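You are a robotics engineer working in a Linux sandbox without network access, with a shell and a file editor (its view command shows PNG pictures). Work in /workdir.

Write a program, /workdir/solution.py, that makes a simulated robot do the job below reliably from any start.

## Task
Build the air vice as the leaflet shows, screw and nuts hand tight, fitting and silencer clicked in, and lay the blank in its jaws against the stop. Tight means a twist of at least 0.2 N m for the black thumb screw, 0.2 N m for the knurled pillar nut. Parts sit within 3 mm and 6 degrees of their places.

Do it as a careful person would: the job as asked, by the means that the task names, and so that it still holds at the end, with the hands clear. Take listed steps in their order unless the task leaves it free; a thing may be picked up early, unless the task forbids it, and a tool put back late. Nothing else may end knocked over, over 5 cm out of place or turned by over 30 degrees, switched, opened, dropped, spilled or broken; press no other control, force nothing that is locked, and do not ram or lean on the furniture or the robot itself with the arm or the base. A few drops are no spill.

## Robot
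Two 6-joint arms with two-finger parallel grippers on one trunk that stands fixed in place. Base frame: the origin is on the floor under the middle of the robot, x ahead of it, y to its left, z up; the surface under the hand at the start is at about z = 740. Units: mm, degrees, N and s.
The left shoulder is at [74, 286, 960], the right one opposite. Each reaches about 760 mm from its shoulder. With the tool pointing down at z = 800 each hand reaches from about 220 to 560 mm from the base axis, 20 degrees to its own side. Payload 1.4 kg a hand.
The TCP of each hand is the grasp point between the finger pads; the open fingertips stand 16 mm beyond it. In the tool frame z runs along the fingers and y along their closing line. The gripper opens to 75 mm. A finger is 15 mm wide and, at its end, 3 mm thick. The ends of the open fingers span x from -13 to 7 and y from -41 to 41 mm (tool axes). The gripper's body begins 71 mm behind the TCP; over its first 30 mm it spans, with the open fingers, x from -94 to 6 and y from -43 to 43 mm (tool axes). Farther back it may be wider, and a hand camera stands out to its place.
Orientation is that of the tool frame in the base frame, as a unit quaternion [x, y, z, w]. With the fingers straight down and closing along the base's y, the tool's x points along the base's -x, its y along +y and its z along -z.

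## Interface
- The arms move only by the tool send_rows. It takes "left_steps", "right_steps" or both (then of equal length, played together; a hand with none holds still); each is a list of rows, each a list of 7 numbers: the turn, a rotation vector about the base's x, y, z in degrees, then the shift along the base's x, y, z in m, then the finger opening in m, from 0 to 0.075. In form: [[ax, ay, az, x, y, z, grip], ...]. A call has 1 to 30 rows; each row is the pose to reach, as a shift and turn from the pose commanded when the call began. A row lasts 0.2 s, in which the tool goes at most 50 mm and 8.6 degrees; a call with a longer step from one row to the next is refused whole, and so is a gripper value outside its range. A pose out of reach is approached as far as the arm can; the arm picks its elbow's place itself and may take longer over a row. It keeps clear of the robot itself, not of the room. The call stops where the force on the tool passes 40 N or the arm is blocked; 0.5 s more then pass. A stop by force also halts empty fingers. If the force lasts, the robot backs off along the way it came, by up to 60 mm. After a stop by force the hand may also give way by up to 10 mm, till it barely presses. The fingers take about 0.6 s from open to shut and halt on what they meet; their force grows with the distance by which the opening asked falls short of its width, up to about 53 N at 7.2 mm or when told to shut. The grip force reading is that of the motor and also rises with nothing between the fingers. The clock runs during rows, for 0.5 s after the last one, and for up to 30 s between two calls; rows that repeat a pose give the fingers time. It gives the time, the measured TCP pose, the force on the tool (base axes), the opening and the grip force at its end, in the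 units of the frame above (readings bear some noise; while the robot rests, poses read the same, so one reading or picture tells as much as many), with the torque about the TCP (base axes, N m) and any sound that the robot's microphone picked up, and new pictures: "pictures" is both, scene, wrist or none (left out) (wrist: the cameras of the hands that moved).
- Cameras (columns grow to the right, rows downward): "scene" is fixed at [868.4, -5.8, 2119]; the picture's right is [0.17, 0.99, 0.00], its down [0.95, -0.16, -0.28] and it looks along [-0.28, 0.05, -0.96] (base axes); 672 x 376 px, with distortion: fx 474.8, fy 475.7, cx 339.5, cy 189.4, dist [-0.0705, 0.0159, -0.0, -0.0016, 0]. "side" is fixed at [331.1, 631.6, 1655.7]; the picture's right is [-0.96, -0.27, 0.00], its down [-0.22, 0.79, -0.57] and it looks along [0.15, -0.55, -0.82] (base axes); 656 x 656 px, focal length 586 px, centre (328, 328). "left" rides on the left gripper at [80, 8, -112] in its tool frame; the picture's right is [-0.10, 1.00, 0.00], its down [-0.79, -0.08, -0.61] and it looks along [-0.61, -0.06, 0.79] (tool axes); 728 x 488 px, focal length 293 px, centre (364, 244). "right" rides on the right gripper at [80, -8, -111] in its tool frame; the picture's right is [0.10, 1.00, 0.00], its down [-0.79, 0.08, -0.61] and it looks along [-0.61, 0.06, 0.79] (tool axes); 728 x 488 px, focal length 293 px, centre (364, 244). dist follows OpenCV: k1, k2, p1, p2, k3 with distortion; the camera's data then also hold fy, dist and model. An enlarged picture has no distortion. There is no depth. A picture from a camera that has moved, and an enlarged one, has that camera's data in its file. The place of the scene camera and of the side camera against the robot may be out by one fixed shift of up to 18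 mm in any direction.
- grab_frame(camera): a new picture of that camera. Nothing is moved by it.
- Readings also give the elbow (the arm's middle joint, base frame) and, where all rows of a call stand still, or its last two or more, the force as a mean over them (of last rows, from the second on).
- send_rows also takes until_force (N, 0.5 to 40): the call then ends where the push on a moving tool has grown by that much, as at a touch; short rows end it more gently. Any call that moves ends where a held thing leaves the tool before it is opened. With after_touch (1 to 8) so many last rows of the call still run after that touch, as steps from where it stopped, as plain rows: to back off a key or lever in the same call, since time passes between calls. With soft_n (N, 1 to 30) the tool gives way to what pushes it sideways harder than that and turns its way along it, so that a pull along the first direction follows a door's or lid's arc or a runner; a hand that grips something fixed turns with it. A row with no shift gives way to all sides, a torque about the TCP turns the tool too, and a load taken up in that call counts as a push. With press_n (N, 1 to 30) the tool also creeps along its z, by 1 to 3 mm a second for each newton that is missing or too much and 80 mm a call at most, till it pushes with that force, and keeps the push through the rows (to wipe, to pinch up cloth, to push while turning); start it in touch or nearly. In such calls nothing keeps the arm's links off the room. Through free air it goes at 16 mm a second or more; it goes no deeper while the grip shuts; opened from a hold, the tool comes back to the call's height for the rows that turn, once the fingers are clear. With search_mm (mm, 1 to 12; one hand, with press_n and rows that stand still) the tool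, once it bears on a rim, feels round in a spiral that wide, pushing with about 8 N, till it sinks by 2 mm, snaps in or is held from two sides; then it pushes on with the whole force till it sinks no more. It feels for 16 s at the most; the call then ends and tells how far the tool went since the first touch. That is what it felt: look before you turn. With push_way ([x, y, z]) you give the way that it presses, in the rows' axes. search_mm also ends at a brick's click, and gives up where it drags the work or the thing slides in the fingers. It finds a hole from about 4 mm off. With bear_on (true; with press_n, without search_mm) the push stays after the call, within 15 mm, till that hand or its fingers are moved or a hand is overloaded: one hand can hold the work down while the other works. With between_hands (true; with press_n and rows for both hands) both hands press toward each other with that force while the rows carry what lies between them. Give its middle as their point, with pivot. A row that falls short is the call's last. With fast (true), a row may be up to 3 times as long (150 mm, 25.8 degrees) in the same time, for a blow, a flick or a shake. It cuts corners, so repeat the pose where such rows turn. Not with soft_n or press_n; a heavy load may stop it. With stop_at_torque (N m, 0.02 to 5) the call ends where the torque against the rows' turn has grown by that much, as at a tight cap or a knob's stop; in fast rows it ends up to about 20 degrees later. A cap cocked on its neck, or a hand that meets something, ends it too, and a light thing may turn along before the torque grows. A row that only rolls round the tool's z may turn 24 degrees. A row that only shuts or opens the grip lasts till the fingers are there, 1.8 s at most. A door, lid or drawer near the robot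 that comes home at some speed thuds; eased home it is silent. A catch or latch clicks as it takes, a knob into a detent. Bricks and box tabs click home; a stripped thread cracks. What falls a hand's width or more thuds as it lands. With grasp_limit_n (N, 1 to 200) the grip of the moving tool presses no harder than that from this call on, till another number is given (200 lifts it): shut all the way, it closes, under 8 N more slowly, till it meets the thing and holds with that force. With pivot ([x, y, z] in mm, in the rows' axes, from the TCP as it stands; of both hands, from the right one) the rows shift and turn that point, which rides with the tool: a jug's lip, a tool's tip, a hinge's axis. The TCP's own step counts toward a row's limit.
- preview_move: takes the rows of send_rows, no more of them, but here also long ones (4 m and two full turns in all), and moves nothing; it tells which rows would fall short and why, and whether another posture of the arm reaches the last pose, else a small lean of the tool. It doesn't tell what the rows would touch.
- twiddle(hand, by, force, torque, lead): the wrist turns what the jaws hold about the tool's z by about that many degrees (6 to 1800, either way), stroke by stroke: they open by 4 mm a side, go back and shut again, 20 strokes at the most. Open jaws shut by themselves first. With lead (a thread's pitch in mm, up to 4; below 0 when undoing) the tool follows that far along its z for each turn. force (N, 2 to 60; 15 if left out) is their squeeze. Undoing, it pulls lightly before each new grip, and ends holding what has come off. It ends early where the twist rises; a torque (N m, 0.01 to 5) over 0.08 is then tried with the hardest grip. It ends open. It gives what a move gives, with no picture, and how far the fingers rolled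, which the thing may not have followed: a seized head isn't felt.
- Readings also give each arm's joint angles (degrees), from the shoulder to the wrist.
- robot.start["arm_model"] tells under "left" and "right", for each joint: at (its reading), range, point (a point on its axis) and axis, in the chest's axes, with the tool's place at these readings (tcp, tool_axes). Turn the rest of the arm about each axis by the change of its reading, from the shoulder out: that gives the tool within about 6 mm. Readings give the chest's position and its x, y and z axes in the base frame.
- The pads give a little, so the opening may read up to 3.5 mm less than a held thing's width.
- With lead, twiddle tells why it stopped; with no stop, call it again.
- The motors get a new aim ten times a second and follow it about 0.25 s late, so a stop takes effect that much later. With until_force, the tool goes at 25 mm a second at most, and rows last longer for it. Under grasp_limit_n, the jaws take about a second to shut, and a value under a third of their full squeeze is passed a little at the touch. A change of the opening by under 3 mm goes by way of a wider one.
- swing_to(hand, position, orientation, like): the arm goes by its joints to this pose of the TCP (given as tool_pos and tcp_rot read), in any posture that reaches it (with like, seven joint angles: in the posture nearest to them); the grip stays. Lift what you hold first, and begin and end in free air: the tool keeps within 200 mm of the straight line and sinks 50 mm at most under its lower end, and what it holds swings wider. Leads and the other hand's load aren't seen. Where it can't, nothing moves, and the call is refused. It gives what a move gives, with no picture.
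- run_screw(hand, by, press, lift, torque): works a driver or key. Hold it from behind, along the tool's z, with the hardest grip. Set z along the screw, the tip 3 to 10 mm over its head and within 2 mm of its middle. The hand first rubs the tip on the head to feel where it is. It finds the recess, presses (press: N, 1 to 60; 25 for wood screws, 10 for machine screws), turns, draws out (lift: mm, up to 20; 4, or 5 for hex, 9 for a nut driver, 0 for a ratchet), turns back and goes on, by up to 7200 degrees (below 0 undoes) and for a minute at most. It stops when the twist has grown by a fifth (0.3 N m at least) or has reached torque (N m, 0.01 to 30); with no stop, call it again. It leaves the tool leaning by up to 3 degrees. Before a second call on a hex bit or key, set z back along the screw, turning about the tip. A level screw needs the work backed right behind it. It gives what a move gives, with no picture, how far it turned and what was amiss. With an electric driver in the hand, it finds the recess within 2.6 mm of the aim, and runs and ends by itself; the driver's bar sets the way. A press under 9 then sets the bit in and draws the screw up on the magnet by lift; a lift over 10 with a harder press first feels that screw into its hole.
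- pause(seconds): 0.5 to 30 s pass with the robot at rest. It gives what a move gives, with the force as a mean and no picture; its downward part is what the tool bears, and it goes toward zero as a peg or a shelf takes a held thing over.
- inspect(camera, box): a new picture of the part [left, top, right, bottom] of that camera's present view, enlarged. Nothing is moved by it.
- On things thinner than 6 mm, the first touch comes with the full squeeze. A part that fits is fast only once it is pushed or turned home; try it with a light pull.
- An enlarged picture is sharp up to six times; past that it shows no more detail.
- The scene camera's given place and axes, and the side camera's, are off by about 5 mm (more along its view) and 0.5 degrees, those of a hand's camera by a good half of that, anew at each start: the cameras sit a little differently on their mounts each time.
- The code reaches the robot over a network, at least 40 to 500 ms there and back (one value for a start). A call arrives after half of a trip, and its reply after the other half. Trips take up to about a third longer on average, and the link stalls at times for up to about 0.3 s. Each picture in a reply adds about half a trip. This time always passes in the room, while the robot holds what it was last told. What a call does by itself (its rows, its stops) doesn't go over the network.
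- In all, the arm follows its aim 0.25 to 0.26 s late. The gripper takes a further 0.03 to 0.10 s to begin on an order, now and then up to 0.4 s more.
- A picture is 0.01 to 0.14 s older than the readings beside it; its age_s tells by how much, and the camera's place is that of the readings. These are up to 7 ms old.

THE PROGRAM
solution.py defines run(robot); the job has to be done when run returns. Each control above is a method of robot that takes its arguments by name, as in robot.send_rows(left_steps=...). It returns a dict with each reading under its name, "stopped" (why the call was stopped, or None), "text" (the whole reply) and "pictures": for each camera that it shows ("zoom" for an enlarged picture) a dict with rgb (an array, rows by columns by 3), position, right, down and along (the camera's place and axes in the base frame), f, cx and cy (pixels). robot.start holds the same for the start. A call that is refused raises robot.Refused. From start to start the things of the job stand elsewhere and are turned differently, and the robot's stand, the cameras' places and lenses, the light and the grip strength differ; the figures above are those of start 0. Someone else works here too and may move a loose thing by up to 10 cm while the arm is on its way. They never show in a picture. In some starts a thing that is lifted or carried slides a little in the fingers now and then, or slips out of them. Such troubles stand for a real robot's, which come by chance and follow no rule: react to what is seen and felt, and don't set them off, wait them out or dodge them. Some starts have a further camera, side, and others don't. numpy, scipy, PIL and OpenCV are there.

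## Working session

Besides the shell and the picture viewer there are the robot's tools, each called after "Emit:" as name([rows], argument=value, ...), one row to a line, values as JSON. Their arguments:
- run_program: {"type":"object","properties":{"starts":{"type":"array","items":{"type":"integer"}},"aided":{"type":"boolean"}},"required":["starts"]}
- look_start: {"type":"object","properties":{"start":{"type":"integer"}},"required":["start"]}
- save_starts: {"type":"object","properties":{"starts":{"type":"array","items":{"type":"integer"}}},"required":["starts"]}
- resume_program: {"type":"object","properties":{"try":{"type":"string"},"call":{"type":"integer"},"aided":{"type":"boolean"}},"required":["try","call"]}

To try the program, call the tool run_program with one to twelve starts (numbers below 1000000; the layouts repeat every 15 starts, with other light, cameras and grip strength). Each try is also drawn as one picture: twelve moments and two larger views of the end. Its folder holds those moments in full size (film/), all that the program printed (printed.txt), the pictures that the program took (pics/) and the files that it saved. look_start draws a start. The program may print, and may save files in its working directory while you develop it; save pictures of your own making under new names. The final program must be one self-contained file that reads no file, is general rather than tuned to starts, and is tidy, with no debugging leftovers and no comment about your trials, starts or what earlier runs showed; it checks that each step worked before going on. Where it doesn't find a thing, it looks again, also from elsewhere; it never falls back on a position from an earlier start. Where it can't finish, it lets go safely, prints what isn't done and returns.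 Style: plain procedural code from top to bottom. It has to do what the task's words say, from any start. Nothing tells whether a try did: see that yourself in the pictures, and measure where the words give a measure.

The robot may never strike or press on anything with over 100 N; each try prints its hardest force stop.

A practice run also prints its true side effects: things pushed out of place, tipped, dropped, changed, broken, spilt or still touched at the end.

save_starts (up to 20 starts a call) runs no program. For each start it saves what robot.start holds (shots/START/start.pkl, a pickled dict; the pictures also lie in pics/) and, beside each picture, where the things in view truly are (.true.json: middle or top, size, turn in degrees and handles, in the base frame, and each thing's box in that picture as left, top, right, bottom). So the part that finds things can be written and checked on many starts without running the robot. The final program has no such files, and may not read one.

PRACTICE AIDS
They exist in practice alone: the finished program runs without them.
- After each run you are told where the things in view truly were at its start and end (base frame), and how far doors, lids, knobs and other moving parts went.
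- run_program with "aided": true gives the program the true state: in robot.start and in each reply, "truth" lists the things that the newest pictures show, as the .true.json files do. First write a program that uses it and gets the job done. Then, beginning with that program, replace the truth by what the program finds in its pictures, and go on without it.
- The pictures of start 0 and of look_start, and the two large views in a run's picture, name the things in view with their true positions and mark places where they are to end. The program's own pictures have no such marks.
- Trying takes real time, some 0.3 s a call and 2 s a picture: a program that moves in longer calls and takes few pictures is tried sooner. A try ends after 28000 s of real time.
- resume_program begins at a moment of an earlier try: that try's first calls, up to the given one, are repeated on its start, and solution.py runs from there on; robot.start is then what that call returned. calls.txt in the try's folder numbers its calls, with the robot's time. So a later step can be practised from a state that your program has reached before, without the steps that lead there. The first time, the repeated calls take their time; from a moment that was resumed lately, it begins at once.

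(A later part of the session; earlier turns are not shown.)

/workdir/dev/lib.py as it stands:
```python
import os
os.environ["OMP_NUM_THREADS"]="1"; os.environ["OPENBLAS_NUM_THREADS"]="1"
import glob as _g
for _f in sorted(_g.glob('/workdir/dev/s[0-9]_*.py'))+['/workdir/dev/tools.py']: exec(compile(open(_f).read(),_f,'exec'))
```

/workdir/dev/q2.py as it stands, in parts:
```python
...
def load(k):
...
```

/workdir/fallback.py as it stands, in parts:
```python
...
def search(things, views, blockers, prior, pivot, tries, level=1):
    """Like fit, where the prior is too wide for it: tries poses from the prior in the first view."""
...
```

View /workdir/v/s.png

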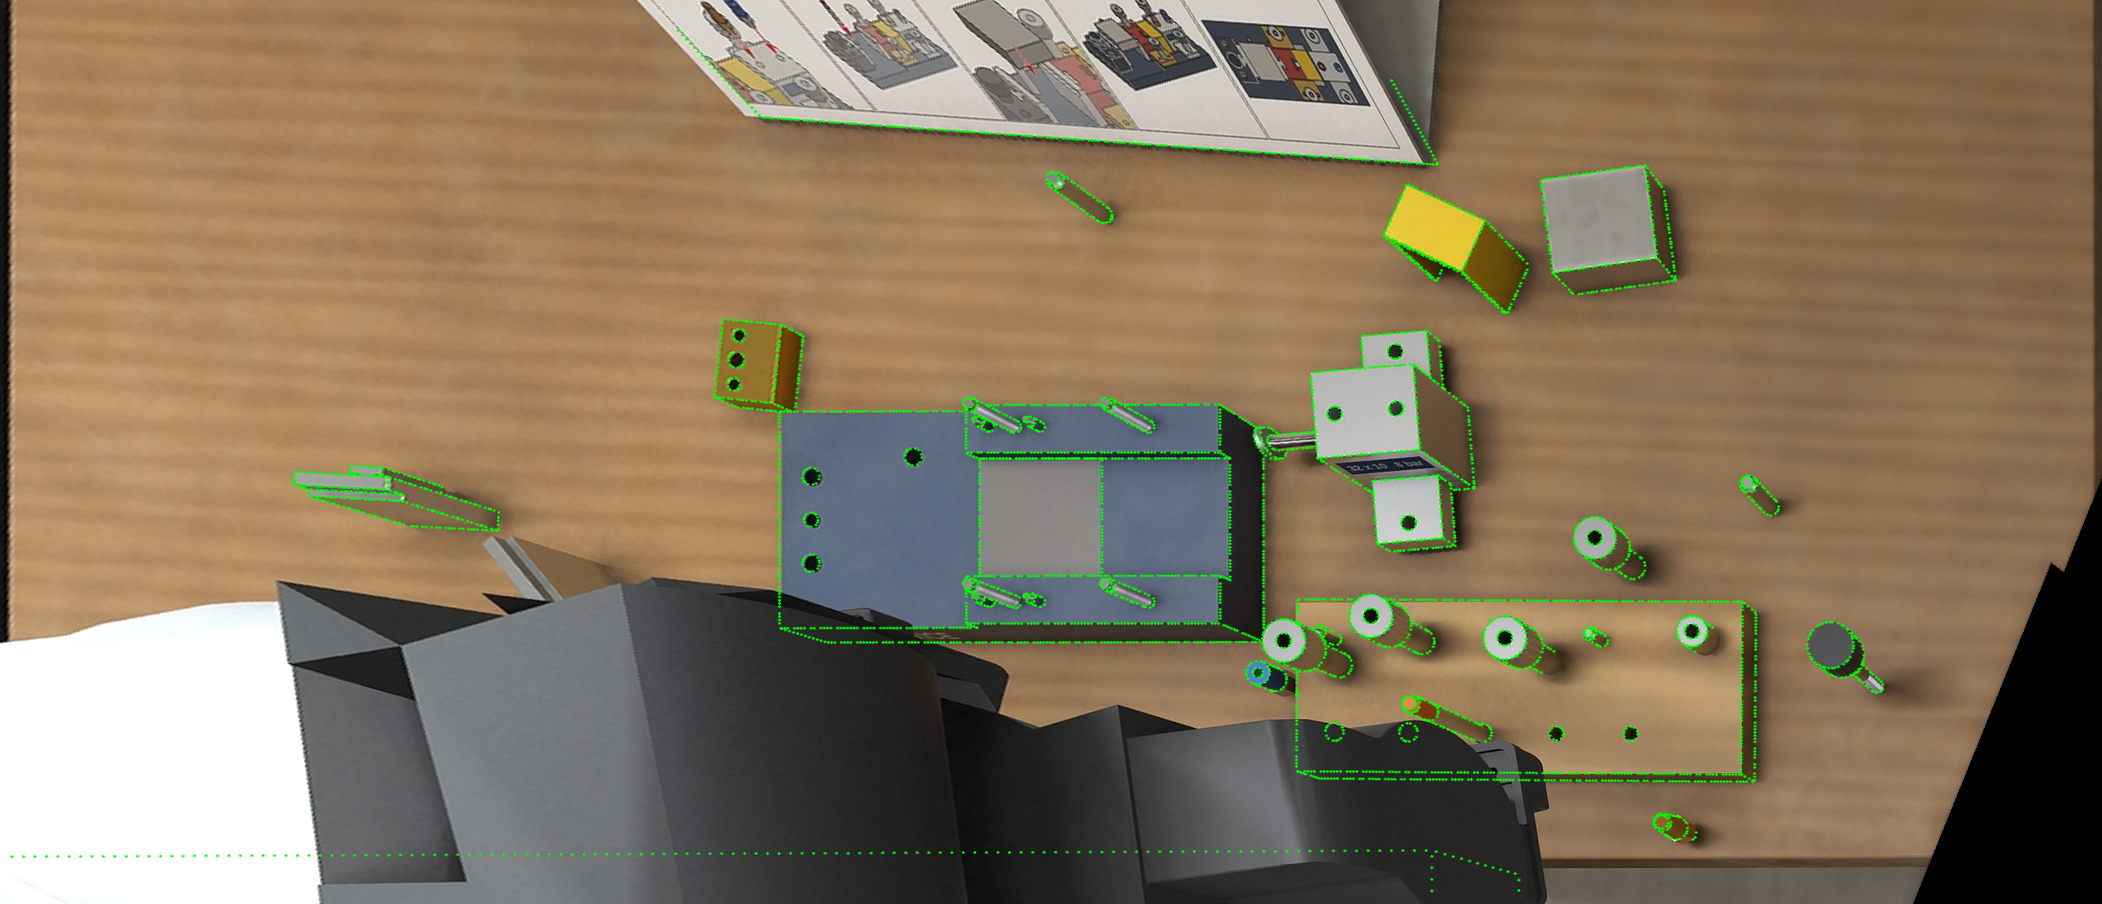

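```bash
cd /workdir; python3 - <<'E'
import glob,json,re,os
import numpy as np
seen={}
for f in glob.glob('runs/*/pics/000_scene.json')+glob.glob('shots/*/pics/000_scene.json'):
    k=int(re.search(r'(?:start|shots/)(\d+)',f)[1]); j=json.load(open(f))
    s=f.replace('scene','side'); seen[k]=(np.round(j['position']).astype(int),round(j['f']),np.round(json.load(open(s))['position']).astype(int) if os.path.exists(s) else None)
P=np.array([v[0] for v in seen.values()]); print(len(P),np.percentile(P,[0,5,50,95,100],axis=0))
for k in sorted(seen):
    p=seen[k][0]
    if p[2]<1750 or abs(p[1])>450 or p[0]<500 or k>109: print(k,k%15,*seen[k])
E
sed -n '/^def swing_aside/,/^def [a-oq-z]/p;/^def park/,/^def [a-oq-z]/p' dev/s6_move.py; cat runs/057_start122/pics/000_scene.json
```

```text
80 [[  -42.   -1014.    1458.  ]
 [   45.3   -345.25  1777.85]
 [  272.5     68.    1859.  ]
 [  757.1    349.55  2171.05]
 [  868.     794.    2232.  ]]
1 1 [ 308  180 1827] 462 [ 614 -823 1458]
4 4 [ 147 -152 1856] 421 [ 291  714 1650]
5 5 [ 276   18 1917] 398 [ 363 -867 1435]
6 6 [ 334   67 1884] 445 [ -56 -532 1979]
7 7 [ 168 -306 1828] 460 [ 721 1076 1620]
8 8 [ 331  -15 1887] 387 [ 516 1215 1560]
10 10 [ 178  159 2232] 475 [ 403 -729 1537]
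12 12 [ 263  -42 1879] 399 [ 293 -706 1608]
14 14 [ 215  438 1856] 377 [ 314 -462 1727]
15 0 [ 294 -196 1858] 338 [-190  991 2202]
16 1 [ 314   93 1846] 454 [ 327 -848 1399]
19 4 [ 377  293 1821] 342 [ 557 -687 1419]
20 5 [  32  379 1749] 475 [ 556 -591 1747]
21 6 [ 115  305 2156] 475 [ 690 -657 1614]
22 7 [ 305   32 1823] 389 [ 846  399 1658]
23 8 [  -5  242 2141] 475 [ -24  730 1402]
24 9 [ 230  178 1840] 475 [ 369  773 1574]
25 10 [ 350  209 1832] 374 [ 586 -514 1597]
26 11 [ 152  122 1806] 428 [ 767 -944 1799]
27 12 [ 295  246 1830] 428 [  483 -1038  1664]
28 13 [ 313  262 1887] 404 [  97 -453 1680]
29 14 [ 233   54 1905] 464 [ 694 1100 1866]
30 0 [ 234  243 1872] 396 [ 521 -809 1518]
31 1 [ 403 -345 1820] 329 [ 115  720 1904]
32 2 [  757 -1014  1832] 475 [ 192  769 1079]
33 3 [ 245  262 1860] 475 [ 357 -858 1829]
34 4 [ 390  398 1793] 315 [-276 -694 2182]
35 5 [ 370  130 1926] 316 [ 447 -816 1524]
37 7 [  46 -236 2166] 475 [ 615 -586 1677]
38 8 [ 166   14 1846] 438 [ 233 -589 1621]
40 10 [ 208  102 1883] 388 [ 111 -486 1669]
42 12 [ 235   89 1864] 356 [ 431 -828 1439]
43 13 [ 163  -61 1860] 385 [ 369  887 1487]
44 14 [ 251   17 1918] 464 [ 629 -706 1559]
45 0 [ 189   53 1891] 407 [ -62  817 1870]
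46 1 [ 259  237 1799] 437 [ 296 -744 1533]
48 3 [ 199  230 1851] 475 [ 723 -485 1675]
49 4 [ 268 -175 1890] 379 [ 156  522 1743]
50 5 [  64 -350 2172] 461 [ 307 -852 1442]
52 7 [ 179 -232 1850] 358 [ 276  581 1682]
54 9 [ 466  161 1876] 422 [ 244  992 1829]
56 11 [ 116  149 1789] 435 [ 638 -789 1485]
57 12 [ 367  285 1834] 358 [ 411 -711 1512]
58 13 [ 172  171 1867] 409 [ 170  958 1890]
60 0 [ 272  288 1804] 370 [ 768 -560 1495]
67 7 [ 273  246 1797] 377 [  156 -1018  1525]
71 11 [ 182   80 1822] 426 [ 653 -744 1530]
72 12 [ 222   11 2228] 475 [ 288 -691 1621]
75 0 [ 256  348 1784] 361 [ 866  786 1354]
79 4 [ 286  -73 1904] 384 [ 301 -690 1598]
82 7 [ 272  297 1784] 350 [ 752  750 1414]
86 11 [ 184  175 1798] 395 [ 760 -789 1408]
87 12 [ 340  -31 1891] 314 [ 199 -617 1622]
109 4 [ 230  306 1860] 398 [  95 -647 2031]
110 5 [ 693   46 1920] 348 [  160 -1175  2198]
111 6 [ 664   69 1897] 437 [ 147 -410 1714]
112 7 [ 304  228 1806] 370 [ 565 -663 1470]
113 8 [ -42   48 2141] 475 [  18 1101 1581]
114 9 [ 646   46 1864] 467 [ -225 -1068  1965]
115 10 [ 225   52 1891] 411 [ 262 -530 1703]
116 11 [  58   14 1798] 475 [-238 -940 2249]
117 12 [  71  794 1891] 463 [ 575 -601 1631]
119 14 [ 102   30 1868] 473 [ 842 -714 1976]
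120 0 [ 295 -226 1775] 319 [ 701 -593 1490]
122 2 [  23 -900 1458] 403 [ 766  832 1655]
123 3 [ 444  204 1900] 439 [ 390 -550 1644]
def swing_aside(world, arm):
    """Sends the arm to its place beside the shoulder."""
    T = pose(rz(80 * arm.side) @ DOWN, (90, 520 * arm.side, 980))
    take(world, world.robot.swing_to(hand=arm.name, position=T[:3, 3].tolist(),
                                     orientation=Rotation.from_matrix(T[:3, :3]).as_quat().tolist()))
    arm.sent, arm.parked = T, True


def park(world, arm):
def park(world, arm):
    """Takes the arm out of the way."""
    """Takes the arm out of the way."""
    if not arm.parked:
    if not arm.parked:
        drive(world, arm, along(arm, way_to(world, arm, hand(arm, folded(arm, 15)))))
        drive(world, arm, along(arm, way_to(world, arm, hand(arm, folded(arm, 15)))))
        swing_aside(world, arm)
        swing_aside(world, arm)
{"position": [23.1, -900.5, 1457.9], "right": [0.9268, -0.3755, 0.0], "down": [-0.2545, -0.6281, -0.7353], "along": [0.2761, 0.6815, -0.6777], "f": 402.9, "cx": 339.5, "cy": 189.4, "fy": 403.7, "dist": [-0.0705, 0.0159, -0.0, -0.0016, 0], "model": "radial", "age_s": 0.095}
```

Emit:
save_starts(starts=[47,62,77,92,107,137,152,167,182,197,212,227,131,146,161,176,191,206,221,236])

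```text
shots/47: start.pkl, pics/000_scene.true.json, pics/000_right.true.json, pics/000_left.true.json, pics/000_side.true.json
shots/62: start.pkl, pics/000_scene.true.json, pics/000_right.true.json, pics/000_left.true.json, pics/000_side.true.json
shots/77: start.pkl, pics/000_scene.true.json, pics/000_right.true.json, pics/000_left.true.json, pics/000_side.true.json
shots/92: start.pkl, pics/000_scene.true.json, pics/000_right.true.json, pics/000_left.true.json, pics/000_side.true.json
shots/107: start.pkl, pics/000_scene.true.json, pics/000_right.true.json, pics/000_left.true.json, pics/000_side.true.json
shots/137: start.pkl, pics/000_scene.true.json, pics/000_right.true.json, pics/000_left.true.json, pics/000_side.true.json
shots/152: start.pkl, pics/000_scene.true.json, pics/000_right.true.json, pics/000_left.true.json, pics/000_side.true.json
shots/167: start.pkl, pics/000_scene.true.json, pics/000_right.true.json, pics/000_left.true.json, pics/000_side.true.json
shots/182: start.pkl, pics/000_scene.true.json, pics/000_right.true.json, pics/000_left.true.json, pics/000_side.true.json
shots/197: start.pkl, pics/000_scene.true.json, pics/000_right.true.json, pics/000_left.true.json, pics/000_side.true.json
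shots/212: start.pkl, pics/000_scene.true.json, pics/000_right.true.json, pics/000_left.true.json, pics/000_side.true.json
shots/227: start.pkl, pics/000_scene.true.json, pics/000_right.true.json, pics/000_left.true.json, pics/000_side.true.json
shots/131: start.pkl, pics/000_scene.true.json, pics/000_right.true.json, pics/000_left.true.json, pics/000_side.true.json
shots/146: start.pkl, pics/000_scene.true.json, pics/000_right.true.json, pics/000_left.true.json, pics/000_side.true.json
shots/161: start.pkl, pics/000_scene.true.json, pics/000_right.true.json, pics/000_left.true.json, pics/000_side.true.json
shots/176: start.pkl, pics/000_scene.true.json, pics/000_right.true.json, pics/000_left.true.json, pics/000_side.true.json
shots/191: start.pkl, pics/000_scene.true.json, pics/000_right.true.json, pics/000_left.true.json, pics/000_side.true.json
shots/206: start.pkl, pics/000_scene.true.json, pics/000_right.true.json, pics/000_left.true.json, pics/000_side.true.json
shots/221: start.pkl, pics/000_scene.true.json, pics/000_right.true.json, pics/000_left.true.json, pics/000_side.true.json
shots/236: start.pkl, pics/000_scene.true.json, pics/000_right.true.json, pics/000_left.true.json, pics/000_side.true.json
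```

Emit:
save_starts(starts=[300,301,303,304,305,306,307,308,309,310,312,313,314,315,316,318,319,320,321,322])

```text
shots/300: start.pkl, pics/000_scene.true.json, pics/000_right.true.json, pics/000_left.true.json, pics/000_side.true.json
shots/301: start.pkl, pics/000_scene.true.json, pics/000_right.true.json, pics/000_left.true.json, pics/000_side.true.json
shots/303: start.pkl, pics/000_scene.true.json, pics/000_right.true.json, pics/000_left.true.json, pics/000_side.true.json
shots/304: start.pkl, pics/000_scene.true.json, pics/000_right.true.json, pics/000_left.true.json, pics/000_side.true.json
shots/305: start.pkl, pics/000_scene.true.json, pics/000_right.true.json, pics/000_left.true.json, pics/000_side.true.json
shots/306: start.pkl, pics/000_scene.true.json, pics/000_right.true.json, pics/000_left.true.json, pics/000_side.true.json
shots/307: start.pkl, pics/000_scene.true.json, pics/000_right.true.json, pics/000_left.true.json, pics/000_side.true.json
shots/308: start.pkl, pics/000_scene.true.json, pics/000_right.true.json, pics/000_left.true.json, pics/000_side.true.json
shots/309: start.pkl, pics/000_scene.true.json, pics/000_right.true.json, pics/000_left.true.json, pics/000_side.true.json
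shots/310: start.pkl, pics/000_scene.true.json, pics/000_right.true.json, pics/000_left.true.json, pics/000_side.true.json
shots/312: start.pkl, pics/000_scene.true.json, pics/000_right.true.json, pics/000_left.true.json, pics/000_side.true.json
shots/313: start.pkl, pics/000_scene.true.json, pics/000_right.true.json, pics/000_left.true.json, pics/000_side.true.json
shots/314: start.pkl, pics/000_scene.true.json, pics/000_right.true.json, pics/000_left.true.json, pics/000_side.true.json
shots/315: start.pkl, pics/000_scene.true.json, pics/000_right.true.json, pics/000_left.true.json, pics/000_side.true.json
shots/316: start.pkl, pics/000_scene.true.json, pics/000_right.true.json, pics/000_left.true.json, pics/000_side.true.json
shots/318: start.pkl, pics/000_scene.true.json, pics/000_right.true.json, pics/000_left.true.json, pics/000_side.true.json
shots/319: start.pkl, pics/000_scene.true.json, pics/000_right.true.json, pics/000_left.true.json, pics/000_side.true.json
shots/320: start.pkl, pics/000_scene.true.json, pics/000_right.true.json, pics/000_left.true.json, pics/000_side.true.json
shots/321: start.pkl, pics/000_scene.true.json, pics/000_right.true.json, pics/000_left.true.json, pics/000_side.true.json
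shots/322: start.pkl, pics/000_scene.true.json, pics/000_right.true.json, pics/000_left.true.json, pics/000_side.true.json
```

```bash
cd /workdir; python3 - <<'E'
import glob,json,re,os
import numpy as np
for k in [2,17,47, 62, 77, 92, 107, 137, 152, 167, 182, 197, 212, 227, 131, 146, 161, 176, 191, 206, 221, 236,300, 301, 303, 304, 305, 306, 307, 308, 309, 310, 312, 313, 314, 315, 316, 318, 319, 320, 321, 322]:
    f=(glob.glob(f'shots/{k}/pics/000_scene.json')+glob.glob(f'runs/*_start{k}/pics/000_scene.json'))[0]
    j=json.load(open(f)); s=f.replace('scene','side')
    print(k,k%15,np.round(j['position']).astype(int),round(j['f']),np.round(json.load(open(s))['position']).astype(int) if os.path.exists(s) else None)
E
cat dev/s6_move.py
```

```text
2 2 [ 679  -55 1814] 366 [ 105 -850 1558]
17 2 [ 562 -192 1857] 415 [ -33 -906 1413]
47 2 [ -63 -266 2186] 475 [ -41 -837 1503]
62 2 [ 615 -292 1834] 464 [ 107 -939 1447]
77 2 [  36  -13 2212] 462 [-483 -962 1575]
92 2 [ 533 -236 1879] 399 [  10 -933 1403]
107 2 [ 727 -486 2148] 461 [-496 -813 1714]
137 2 [ 712  -50 1824] 378 [-215  721 1770]
152 2 [ 550 -276 1854] 448 [ -67  520 1964]
167 2 [ 752  564 1459] 370 [-225  597 1874]
182 2 [ 720 -322 2167] 475 [   4  356 1657]
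197 2 [ 749 -487 2126] 475 [-232  822 1568]
212 2 [ 608 -212 1844] 439 [-528 -898 1582]
227 2 [   4  739 1861] 463 [  669 -1026  1861]
131 11 [ 125   55 1820] 474 [ 587 -836 1519]
146 11 [ 118   89 1804] 469 [ 534 -898 1370]
161 11 [ 455   22 1845] 346 [ 169 -619 1670]
176 11 [  26 -297 2144] 465 [ 578 -796 1502]
191 11 [ 180  154 1803] 392 [ 642 -833 1425]
206 11 [ 143   47 1819] 475 [ -92 -734 1938]
221 11 [ 585   27 1822] 338 [ -14 -849 1890]
236 11 [  41   56 1785] 475 [ 685 -757 1500]
300 0 [ 160 -228 1857] 380 [-284  947 2201]
301 1 [ 638  -39 1866] 402 [ 399 -643 1654]
303 3 [ 220  121 1865] 475 [ 774 -590 1559]
304 4 [ 240  412 2133] 475 [ 779 -430 1638]
305 5 [ 697   -3 1921] 408 [ -144 -1019  1570]
306 6 [ 254   74 1870] 473 [ 438 -568 1708]
307 7 [ 375  120 1828] 352 [ -103 -1013  2075]
308 8 [  92 -172 2176] 475 [ 428 -779 1450]
309 9 [ 705   24 1851] 451 [ 191  628 1652]
310 10 [ 263   98 1902] 399 [ 221 -548 1676]
312 12 [ 371  237 1846] 385 [ 466 -788 1405]
313 13 [ 592   11 1914] 394 [ 128 -401 1734]
314 14 [ 847   28 1863] 462 [ -26 -702 1876]
315 0 [ 317  284 1812] 358 [ -26  828 1839]
316 1 [ 147  110 1834] 433 [ 373 -759 1629]
318 3 [ 605    6 1896] 475 [ 248 -626 2006]
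319 4 [ 214  192 1800] 404 [  76 -928 1558]
320 5 [ 276   25 1917] 455 [ 496 1105 1733]
321 6 [ 271  191 1855] 404 [ 572  796 1533]
322 7 [ 268    3 1893] 440 [ 888 -665 1520]


# ---------------------------------------------------------------- keeping clear

CELL, MAP_CORNER, MAP_SIZE = 2.0, np.array([-100.0, -1000.0]), (600, 1000)
WALL = 1300
# A finger's sections: z and the least x in the tool frame, and the thickness.
FINGER = np.array([(16, -6, 2.7), (8, -12, 4), (0, -18, 5.2), (-11, -27, 7), (-22, -37, 12), (-33, -47, 17), (-44, -66, 22),
                   (-54, -97, 29)])


def cells(points):
    index = np.rint((points[..., :2] - MAP_CORNER) / CELL).astype(np.int32)
    return index[..., 0].clip(0, MAP_SIZE[0] - 1), index[..., 1].clip(0, MAP_SIZE[1] - 1)


def footprint(points):
    return paint(np.zeros(MAP_SIZE, np.uint8), np.transpose(cells(points))[:, ::-1], 1)


def height_map(world, without=None):
    """The height of what stands at each place. Whatever is beside the table counts as a wall."""
    heights = np.full(MAP_SIZE, TABLE, np.float32)
    x, y = (MAP_CORNER[i] + CELL * np.arange(MAP_SIZE[i]) for i in (0, 1))
    low, high = world.table.min(0), world.table.max(0)
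    heights[np.ix_(x > low[0] + 60, (y < low[1] - 35) | (y > high[1] + 35))] = WALL
    for thing in world.things:
        model = SHAPES[thing["kind"]]
        for piece, planes in zip(model["pieces"], model["planes"] @ inv(thing["T"])) if thing is not without else ():
            rows, columns = cells(apply(thing["T"], piece))
            window = np.s_[rows.min():rows.max() + 1, columns.min():columns.max() + 1]
            mask = paint(np.zeros(heights[window].shape, np.uint8), np.c_[columns - columns.min(), rows - rows.min()], 1)
            top = apply(thing["T"], piece)[:, 2].max()
            for a, b, c, d in planes[planes[:, 2] > 0.3]:
                top = np.minimum(top, -(a * x[window[0], None] + b * y[window[1]] + d) / c)
            heights[window] = np.maximum(heights[window], top * mask)
    return heights


def widened(heights, margin):
    size = 2 * int(margin / CELL) + 1
    return cv2.dilate(heights, cv2.getStructuringElement(cv2.MORPH_ELLIPSE if size < 15 else cv2.MORPH_RECT, (size, size)))


def hand_points(narrow, wide):
    """Points of the hand (tool frame) that must stay clear while its opening is between the two."""
    points = []
    for z, x0, thickness in FINGER:
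        across = np.linspace(narrow / 2 + 1, wide / 2 + thickness, int((wide - narrow + 2 * thickness) / 20) + 2)
        points += itertools.product(np.linspace(x0, 6.5, int((6 - x0) / 11) + 2), np.r_[across, -across], [z])
    points += itertools.product((-99, 9), np.linspace(-46, 46, 7), (-68, -90))
    points += itertools.product(range(-81, 0, 18), (-46, 46), (-68, -90))
    ball = unit(np.array(list(itertools.product((-1, 0, 1), repeat=3)), float))
    camera = np.vstack([(87, 0, -118) + ball * (22, 28, 22), (48, 0, -118) + ball[::2] * 18])
    wrist = [drum(radius, z, z - 25, -44) for radius, z in ((38, -110), (46, -160), (50, -210))]
    return np.vstack([points, camera, *wrist])


def lift_needed(heights, poses, points):
    """How far each pose must be raised for the points to be above the heights."""
    placed = np.float32(points) @ np.float32(poses[..., :3, :3]).swapaxes(-1, -2) + np.float32(poses[..., None, :3, 3])
    return (heights[cells(placed)] - placed[..., 2]).max(-1)


# ---------------------------------------------------------------- moving

class Trouble(Exception):
    """A step did not work out."""


class Blocked(Trouble):
    """A move was cut short by what the hand met."""


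def take(world, reply):
    """Notes the readings of a reply."""
    for arm in world.arms:
        angles = np.delete(reply[arm.name + "_joint angles"], 2) - (0, 0, 0, 0, 90, 0)
        angles = angles * (-arm.side, 1, 1, 1, -arm.side, -arm.side)
        T, J = tool_pose(arm, angles)
        arm.angles = angles + np.linalg.pinv(J[:3]) @ (reply[arm.name + "_tool_pos"] - T[:3, 3])
        arm.opening = reply[arm.name + "_opening"]
        arm.force, arm.moment = np.array(reply[arm.name + "_force"]), np.array(reply[arm.name + "_moment"])
    for sound in re.findall("snap|click|pop", " ".join(re.findall("heard:.*", reply["text"]))):
        world.clicked = sound != "pop"
    return reply


def strain(arm, angles, wrench):
    """How far each joint's command must lead for the tool to exert a force (N) and torque (N mm)."""
    return tool_pose(arm, angles)[1].T @ wrench / STIFFNESS


def follow(world, arm, aims, skips=2):
    """Sends tool poses with their openings, a row each, or several where the step is too long.

    Where the arm falls short of a row, it goes on with the next, a few times.
    """
    rows = [(arm.sent, arm.grip, None)]
    for T, grip, *_ in aims:
        last = rows[-1][0]
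        step = pose_twist(T @ inv(last), last[:3, 3])
        count = int(max(np.linalg.norm(step[:3]) / 140, np.degrees(np.linalg.norm(step[3:])) / 25)) + 1
        rows += [(twist_pose(step * (i + 1) / count, last[:3, 3]) @ last, grip, step / count) for i in range(count)]
    ends = list(range(len(rows), 1, -30))[::-1]
    for first, end in zip([1] + ends, ends):
        steps = [np.r_[np.degrees(rotvec(T[:3, :3] @ arm.sent[:3, :3].T)), (T - arm.sent)[:3, 3] / 1000, grip / 1000].tolist()
                 for T, grip, _ in rows[first:end]]
        reply = take(world, world.robot.send_rows(**{arm.name + "_steps": steps}, fast=True))
        short = re.search(r"as far as the arm can: row (\d+).*short by ([\d.]+) mm and ([\d.]+) degrees", reply["text"])
        done = first + int(short[1]) if short else end
        arm.sent, arm.grip, step = rows[done - 1]
        arm.parked = False
        if reply["stopped"]:
            arm.sent = tool_pose(arm, arm.angles)[0]
            raise (Trouble if "left the tool" in reply["stopped"] else Blocked)(reply["stopped"])
        if short:
            trace("SHORT", short[0], "of", end - first)
            length = np.linalg.norm(step[:3]) + np.degrees(np.linalg.norm(step[3:]))
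            share = min((float(short[2]) + float(short[3])) / max(length, 0.1), 1)
            arm.sent = twist_pose(-step * share, arm.sent[:3, 3]) @ arm.sent
            if not skips:
                raise Blocked("the arm does not get there")
            return follow(world, arm, rows[done:], skips - 1)


def drive(world, arm, commands, grips=None):
    """Sends joint commands, with the openings of the fingers."""
    grips = np.broadcast_to(np.clip(arm.grip if grips is None else grips, 0, OPEN), len(commands))
    follow(world, arm, [(tool_pose(arm, np.clip(angles, *LIMITS))[0], float(grip)) for angles, grip in zip(commands, grips)])


def at_rest(arm, angles):
    """The command that holds the arm at these readings with no joint straining against its friction."""
    droop = (-0.07, 1.03, -0.05, 0.48, 0, 0) - sag(angles) * (0, 0.73, 0, 0.42, 0, 0)
    return angles - droop + arm.trim + strain(arm, angles, arm.load)


def along(arm, path, push=0.0):
    """The commands that take the arm through these readings, each joint led by its friction, pushing down (N)."""
    steps = np.diff(np.vstack([arm.angles, path]), axis=0)
    leads = np.clip(steps * len(path) / 0.1, -1, 1) * FRICTION + steps * DRAG
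    return [at_rest(arm, angles) + lead + strain(arm, angles, np.r_[-push * UP, 0, 0, 0]) for angles, lead in zip(path, leads)]


def eased(steps):
    """Shares from 0 to 1, slow at both ends."""
    return 0.5 - 0.5 * np.cos(np.linspace(0, np.pi, int(steps) + 3))


def reaching(arm, poses):
    """The readings for tool poses. Where the arm can't take one, the tool tips outward about its pinch."""
    angles, room = readings_for(arm, np.reshape(poses, (-1, 4, 4)))
    for i in np.flatnonzero(room < 1):
        pinch = apply(poses[i], PAD)
        axis, tips = unit(np.cross(pinch - arm.shoulder, UP)), np.arange(31)
        tipped, rooms = readings_for(arm, np.array([about(rot(axis * tip), pinch) @ poses[i] for tip in np.radians(tips)]))
        angles[i] = tipped[np.argmax(np.minimum(rooms, 1) - 0.3 * tips)]
    return angles


def straight(arm, goal, step):
    """Readings on the straight way from where the tool is to goal, about step mm apart."""
    start = hand(arm)
    twist = pose_twist(goal @ inv(start), start[:3, 3])
    shares = eased(max(np.linalg.norm(twist[:3]), 150 * np.linalg.norm(twist[3:])) / step)[1:]
    return reaching(arm, [twist_pose(twist * share, start[:3, 3]) @ start for share in shares])


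def note_miss(arm, aim):
    """Corrects what is known of the robot's command by how the arm, at rest in free air, has missed its aim."""
    miss = arm.angles - aim
    twist, usual = tool_pose(arm, aim)[1] @ miss, np.repeat([1.5, 0.012], 3)
    twist = np.clip(twist, -7 * usual, 7 * usual) - 0.65 * np.clip(twist, -usual, usual)
    arm.sent = twist_pose(twist, arm.sent[:3, 3]) @ arm.sent
    arm.trim = 0.97 * arm.trim - 0.1 * miss * (np.abs(miss).max() < 1.5)


def glide(world, arm, goal, step=10.0, grip=None):
    """Goes straight to goal, to within a few mm."""
    path = straight(arm, goal, step)
    drive(world, arm, along(arm, [*path, path[-1]]), grip)


def run_in(arm, aim, tip, start):
    """The change of the joints that shifts the tip to `start` and in which every joint takes a fair part."""
    J = lever(tip) @ tool_pose(arm, aim)[1]
    changes = np.array([(-0.7, 0, elbow, 0, 0, -1.5) for elbow in np.arange(0.5, 6, 0.25)])
    changes[:, [1, 3, 4]] = np.linalg.solve(J[:3, [1, 3, 4]], (start - changes @ J[:3].T).T).T
    least = np.minimum(changes[:, 1:4] / (-1.2, 1.5, -1.5), 1).min(1)
    return changes[np.argmax(15 * least - np.degrees(np.linalg.norm(changes @ J[3:].T, axis=1)))]


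def alight(world, arm, goal, way=(), grip=None, free=True, start=10 * UP):
    """Comes down on goal from `start` beside it, after the readings of way.

    All joints ease in together from the same side each time, so that their error repeats. Where
    goal is in free air, that error is trimmed out for the next moves.
    """
    aim = reaching(arm, [goal])[0]
    change = run_in(arm, aim, goal[:3, :3] @ (arm.held["in_hand"][:3, 3] if arm.held else PAD), start)
    top, last = np.clip(aim + change, *LIMITS), way[-1] if len(way) else arm.angles
    commands = along(arm, [*way, *(last + np.outer((0.4, 0.8, 1, 1), top - last))])
    shares = np.r_[np.linspace(1, 0, 6)[1:] ** 2, 0]
    commands += [at_rest(arm, aim + (share + step * DRAG) * (top - aim)) - np.sign(change) * FRICTION
                 for share, step in zip(shares, np.diff(np.r_[1, shares]))] + [at_rest(arm, aim)]
    drive(world, arm, commands, np.where(np.arange(len(commands)) < len(way) // 2, arm.grip, arm.grip if grip is None else grip))
    if free:
        note_miss(arm, aim)
    trace("alight", (pose_twist(hand(arm) @ inv(goal), apply(goal, PAD)) * DEG).round(1), "J3 %d" % aim[2], free)


def folded(arm, swing):
    """The joint angles of the arm drawn in, and swung outward by so many degrees."""
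    return np.array([swing * arm.side, 2, 104, 74, 0, 0.0])


def sweep(first, last):
    """Joint angles from first to last, easing in and out, and how far along each is."""
    share = eased((np.abs(last - first) / (7, 6, 9, 12, 12, 14)).max())
    return first + np.outer(share, last - first), share


def way_to(world, arm, goal, grip=None):
    """Readings that take the tool up, across over everything, and down to just above goal."""
    if arm.parked:
        drive(world, arm, sweep(arm.angles, folded(arm, 15))[0][::2])
    arm.local = np.eye(4)
    start = hand(arm)
    points = hand_points(min(arm.opening, grip or OPEN), max(arm.opening, grip or 0))
    if arm.held:
        points = np.vstack([points, apply(arm.held["in_hand"], SHAPES[arm.held["kind"]]["corners"])])
    heights = height_map(world)
    heights = widened(np.maximum(heights * (heights < WALL), np.float32(TABLE + 35)), 24) + 25
    ends = np.array([start, goal])
    for _ in range(5):
        first, last = reaching(arm, ends)
        across, share = sweep(first, last)
        lifts = lift_needed(heights, np.array([hand(arm, angles) for angles in across]), points).clip(0, 120)
        if lifts.max() < 2:
            break
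        ends[:, 2, 3] += [(lifts * np.minimum(2 - 2 * share, 1)).max(), (lifts * np.minimum(2 * share, 1)).max()]
    rise, fall = ends[:, 2, 3] - (start[2, 3], goal[2, 3])
    up = [shifted(start, UP * z) for z in (4, 10, 20, 35, *range(55, 500, 25)) if z < rise - 5]
    down = [shifted(goal, UP * z) for z in range(12, 500, 25) if z < fall][::-1]
    return [*reaching(arm, up), *across, *reaching(arm, down)]


def travel(world, arm, goal, grip=None):
    alight(world, arm, goal, way_to(world, arm, shifted(goal, UP * 10), grip), grip)


def descend(world, arm, goal, grip=None):
    """Goes straight to just above goal and alights on it."""
    alight(world, arm, goal, straight(arm, shifted(goal, UP * 14), 12), grip, free=False)


def swing_aside(world, arm):
    """Sends the arm to its place beside the shoulder."""
    T = pose(rz(80 * arm.side) @ DOWN, (90, 520 * arm.side, 980))
    take(world, world.robot.swing_to(hand=arm.name, position=T[:3, 3].tolist(),
                                     orientation=Rotation.from_matrix(T[:3, :3]).as_quat().tolist()))
    arm.sent, arm.parked = T, True


def park(world, arm):
    """Takes the arm out of the way."""
    if not arm.parked:
        drive(world, arm, along(arm, way_to(world, arm, hand(arm, folded(arm, 15)))))
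        swing_aside(world, arm)
```

```bash
cd /workdir/dev; cat q2.py; cat s4_arm.py | sed -n 1,45p
```

```text
from lib import *
def trace(*a): pass
import lib; lib.trace=trace
def load(k):
    if k in (0,8,11,14):
        n=38 if k==11 else 37
        w=pickle.load(open(f'../runs/031_start{k}/ck/{n}.pkl','rb'))[0]
        D,_=pickle.load(open(f'../runs/031_start{k}/D.pkl','rb'))
        for c,vs in D:
            near=min(w.things,key=lambda t:np.linalg.norm(middle(t)-c)); kind=near['kind'] if k!=8 else 'nut'
            if k==8 or (kind=='silencer' and k!=11):
                if k!=8: forget(w,near)
                t=identify(vs,w.things,[kind],c)
                if k!=8: t['T'][2,3]+=TABLE-around(t,0)[0,2]
                w.things.append(t)
        if k==11:
            t=of_kind(w.things,'fitting')[0]; t['T']=pose(rz(180),(206,-353,TABLE))@resting('fitting',ry(90))
    elif k in (12,13): w=pickle.load(open(sorted(glob.glob(f'../runs/029_start{k}/ck/4?.pkl'))[0],'rb'))[0]
    else:
        things,tb,_=pickle.load(open(f'W{k}.pkl','rb'))
        w=SimpleNamespace(arms=[make_arm('left',1),make_arm('right',-1)],things=things,table=tb,base=things[0])
    w.grasps={}
    for a in w.arms: a.local=np.eye(4); a.failures=[]
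    return w
def chain(w,k,only=None):
    out=[]
    for kind,place in STEPS:
        goal=SimpleNamespace(**dict(vars(place),T=w.base['T']@place.T)); things=[t for t in of_kind(w.things,kind) if not t.get('home')]; s=kind+':'; t0=time.time()
        thing=things[0]
        for hop in range(6) if only is None or kind in only else ():
            p=min((plan(w,t,goal) for t in things),key=lambda p:p.total); thing=p.thing; things=[thing]
            if p.total>=NEVER: s+=' NEVER%s'%middle(thing)[:2].round(); break
            forget(w,thing); p.arm.held=thing; thing['in_hand']=inv(p.T)@thing['T']
            if p.rough: thing['in_hand']=about((nearest_alike(kind,inv(p.G),thing['in_hand'])@inv(thing['in_hand']))[:3,:3],PAD)@thing['in_hand']
            t=choose_site(w,p.arm,p.sites,p.width); H=hand_for(p.arm,t.T); p.arm.held=None; thing['T']=settled(kind,t.T) if kind in ROUND and not t.entry else t.T; w.things.append(thing)
            s+=' %s%s%.0f/%.0f>%.0f'%(p.arm.name[0],'~'*p.rough,p.cost,180-lean(p.T),180-lean(H))+('=%.0f'%t.cost if t.final else '(%.0f)'%lean(t.T))
            if t.final: break
        thing.update(T=shifted(goal.T,-UP*THREAD*(kind in THREADED)),home=True)
        if only is None or kind in only:
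            if kind in THREADED: a,poses,op=best_stroke(w,thing); s+=' S%s%d/%.0f'%(a.name[0],len(poses)*5-5,180-lean(poses[0]))
            out.append(s+(' %.0fs'%(time.time()-t0) if time.time()-t0>8 else ''))
    print(k,'; '.join(out),flush=True)
if __name__=='__main__':
    only=[a for a in sys.argv[1:] if not a.isdigit()] or None
    for k in [int(a) for a in sys.argv[1:] if a.isdigit()]: chain(load(k),k,only)


# ---------------------------------------------------------------- the arms' geometry

LIMITS = np.array([[-125, -60, 20, -85, -80, -115], [125, 112, 165, 85, 80, 115]], float)
FRICTION = np.array([0.45, 1.5, 1.1, 1.05, 0.75, 0.6])  # degrees by which each joint trails its command
DRAG = np.array([0, 0, 0, 0.5, 0.5, 0.5])  # rows by which the wrist's joints lag behind the others
STIFFNESS = np.array([80, 80, 80, 10, 10, 10]) * 1000 * np.radians(1) ** 2  # N mm per square degree
WRIST = np.array([-44.0, 0.0, -166.3])
OFFSET, UPPER_ARM, FOREARM, CROOK, WRIST_LINK = 20.0, 264.0, 252.24, 13.76, 74.0
SPAN, OPEN = 514.0, 75.0
PAD = np.array([0.0, 0.0, 10.0])  # the point of the tool frame that pinches
FLEX = 0.45  # mm that the arm bends, unseen by its motors, for each newton of push


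def tool_pose(arm, angles):
    """The tool's pose at these joint angles, and its twist for a degree of each joint."""
    links = ((0, 0, 0), (OFFSET, 0, 0), (0, 0, UPPER_ARM), ry(-CROOK) @ (0, 0, FOREARM), (0, 0, WRIST_LINK), (0, 0, 0))
    T, axes, points = pose(p=arm.shoulder), [], []
    for link, axis, angle in zip(links, (2, 1, 1, 1, 0, 2), np.radians(angles)):
        T = T @ pose(rot(np.eye(3)[axis] * angle), link)
        axes.append(T[:3, axis])
        points.append(T[:3, 3])
    T = T @ pose(p=-WRIST)
    return T, np.radians(np.vstack([np.cross(axes, T[:3, 3] - points).T, np.transpose(axes)]))


def joint_angles(arm, T):
    """The joint angles for one tool pose or a stack of them, and by how much (mm) the arm is too short."""
    R = T[..., :3, :3]
    x, y, z = np.moveaxis(R @ WRIST + T[..., :3, 3] - arm.shoulder, -1, 0)
    swing = np.arctan2(y, x)
    c, s = np.cos(swing)[..., None], np.sin(swing)[..., None]
    outward, sideways = c * R[..., 0, :] + s * R[..., 1, :], c * R[..., 1, :] - s * R[..., 0, :]
    pitch = np.arctan2(outward[..., 2], R[..., 2, 2]) % (2 * np.pi)
    out, up = np.hypot(x, y) - OFFSET - WRIST_LINK * np.sin(pitch), z - WRIST_LINK * np.cos(pitch)
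    span = np.clip(np.hypot(out, up), 20, SPAN)
    elbow = np.arccos((span ** 2 - UPPER_ARM ** 2 - FOREARM ** 2) / (2 * UPPER_ARM * FOREARM))
    shoulder = np.arctan2(out, up) - np.arctan2(FOREARM * np.sin(elbow), UPPER_ARM + FOREARM * np.cos(elbow))
    elbow = elbow + np.radians(CROOK)
    angles = [swing, shoulder, elbow, pitch - shoulder - elbow, -np.arcsin(np.clip(sideways[..., 2], -1, 1)),
              np.arctan2(sideways[..., 0], sideways[..., 1])]
    return np.degrees(np.stack(angles, -1)), np.hypot(out, up) - SPAN
```

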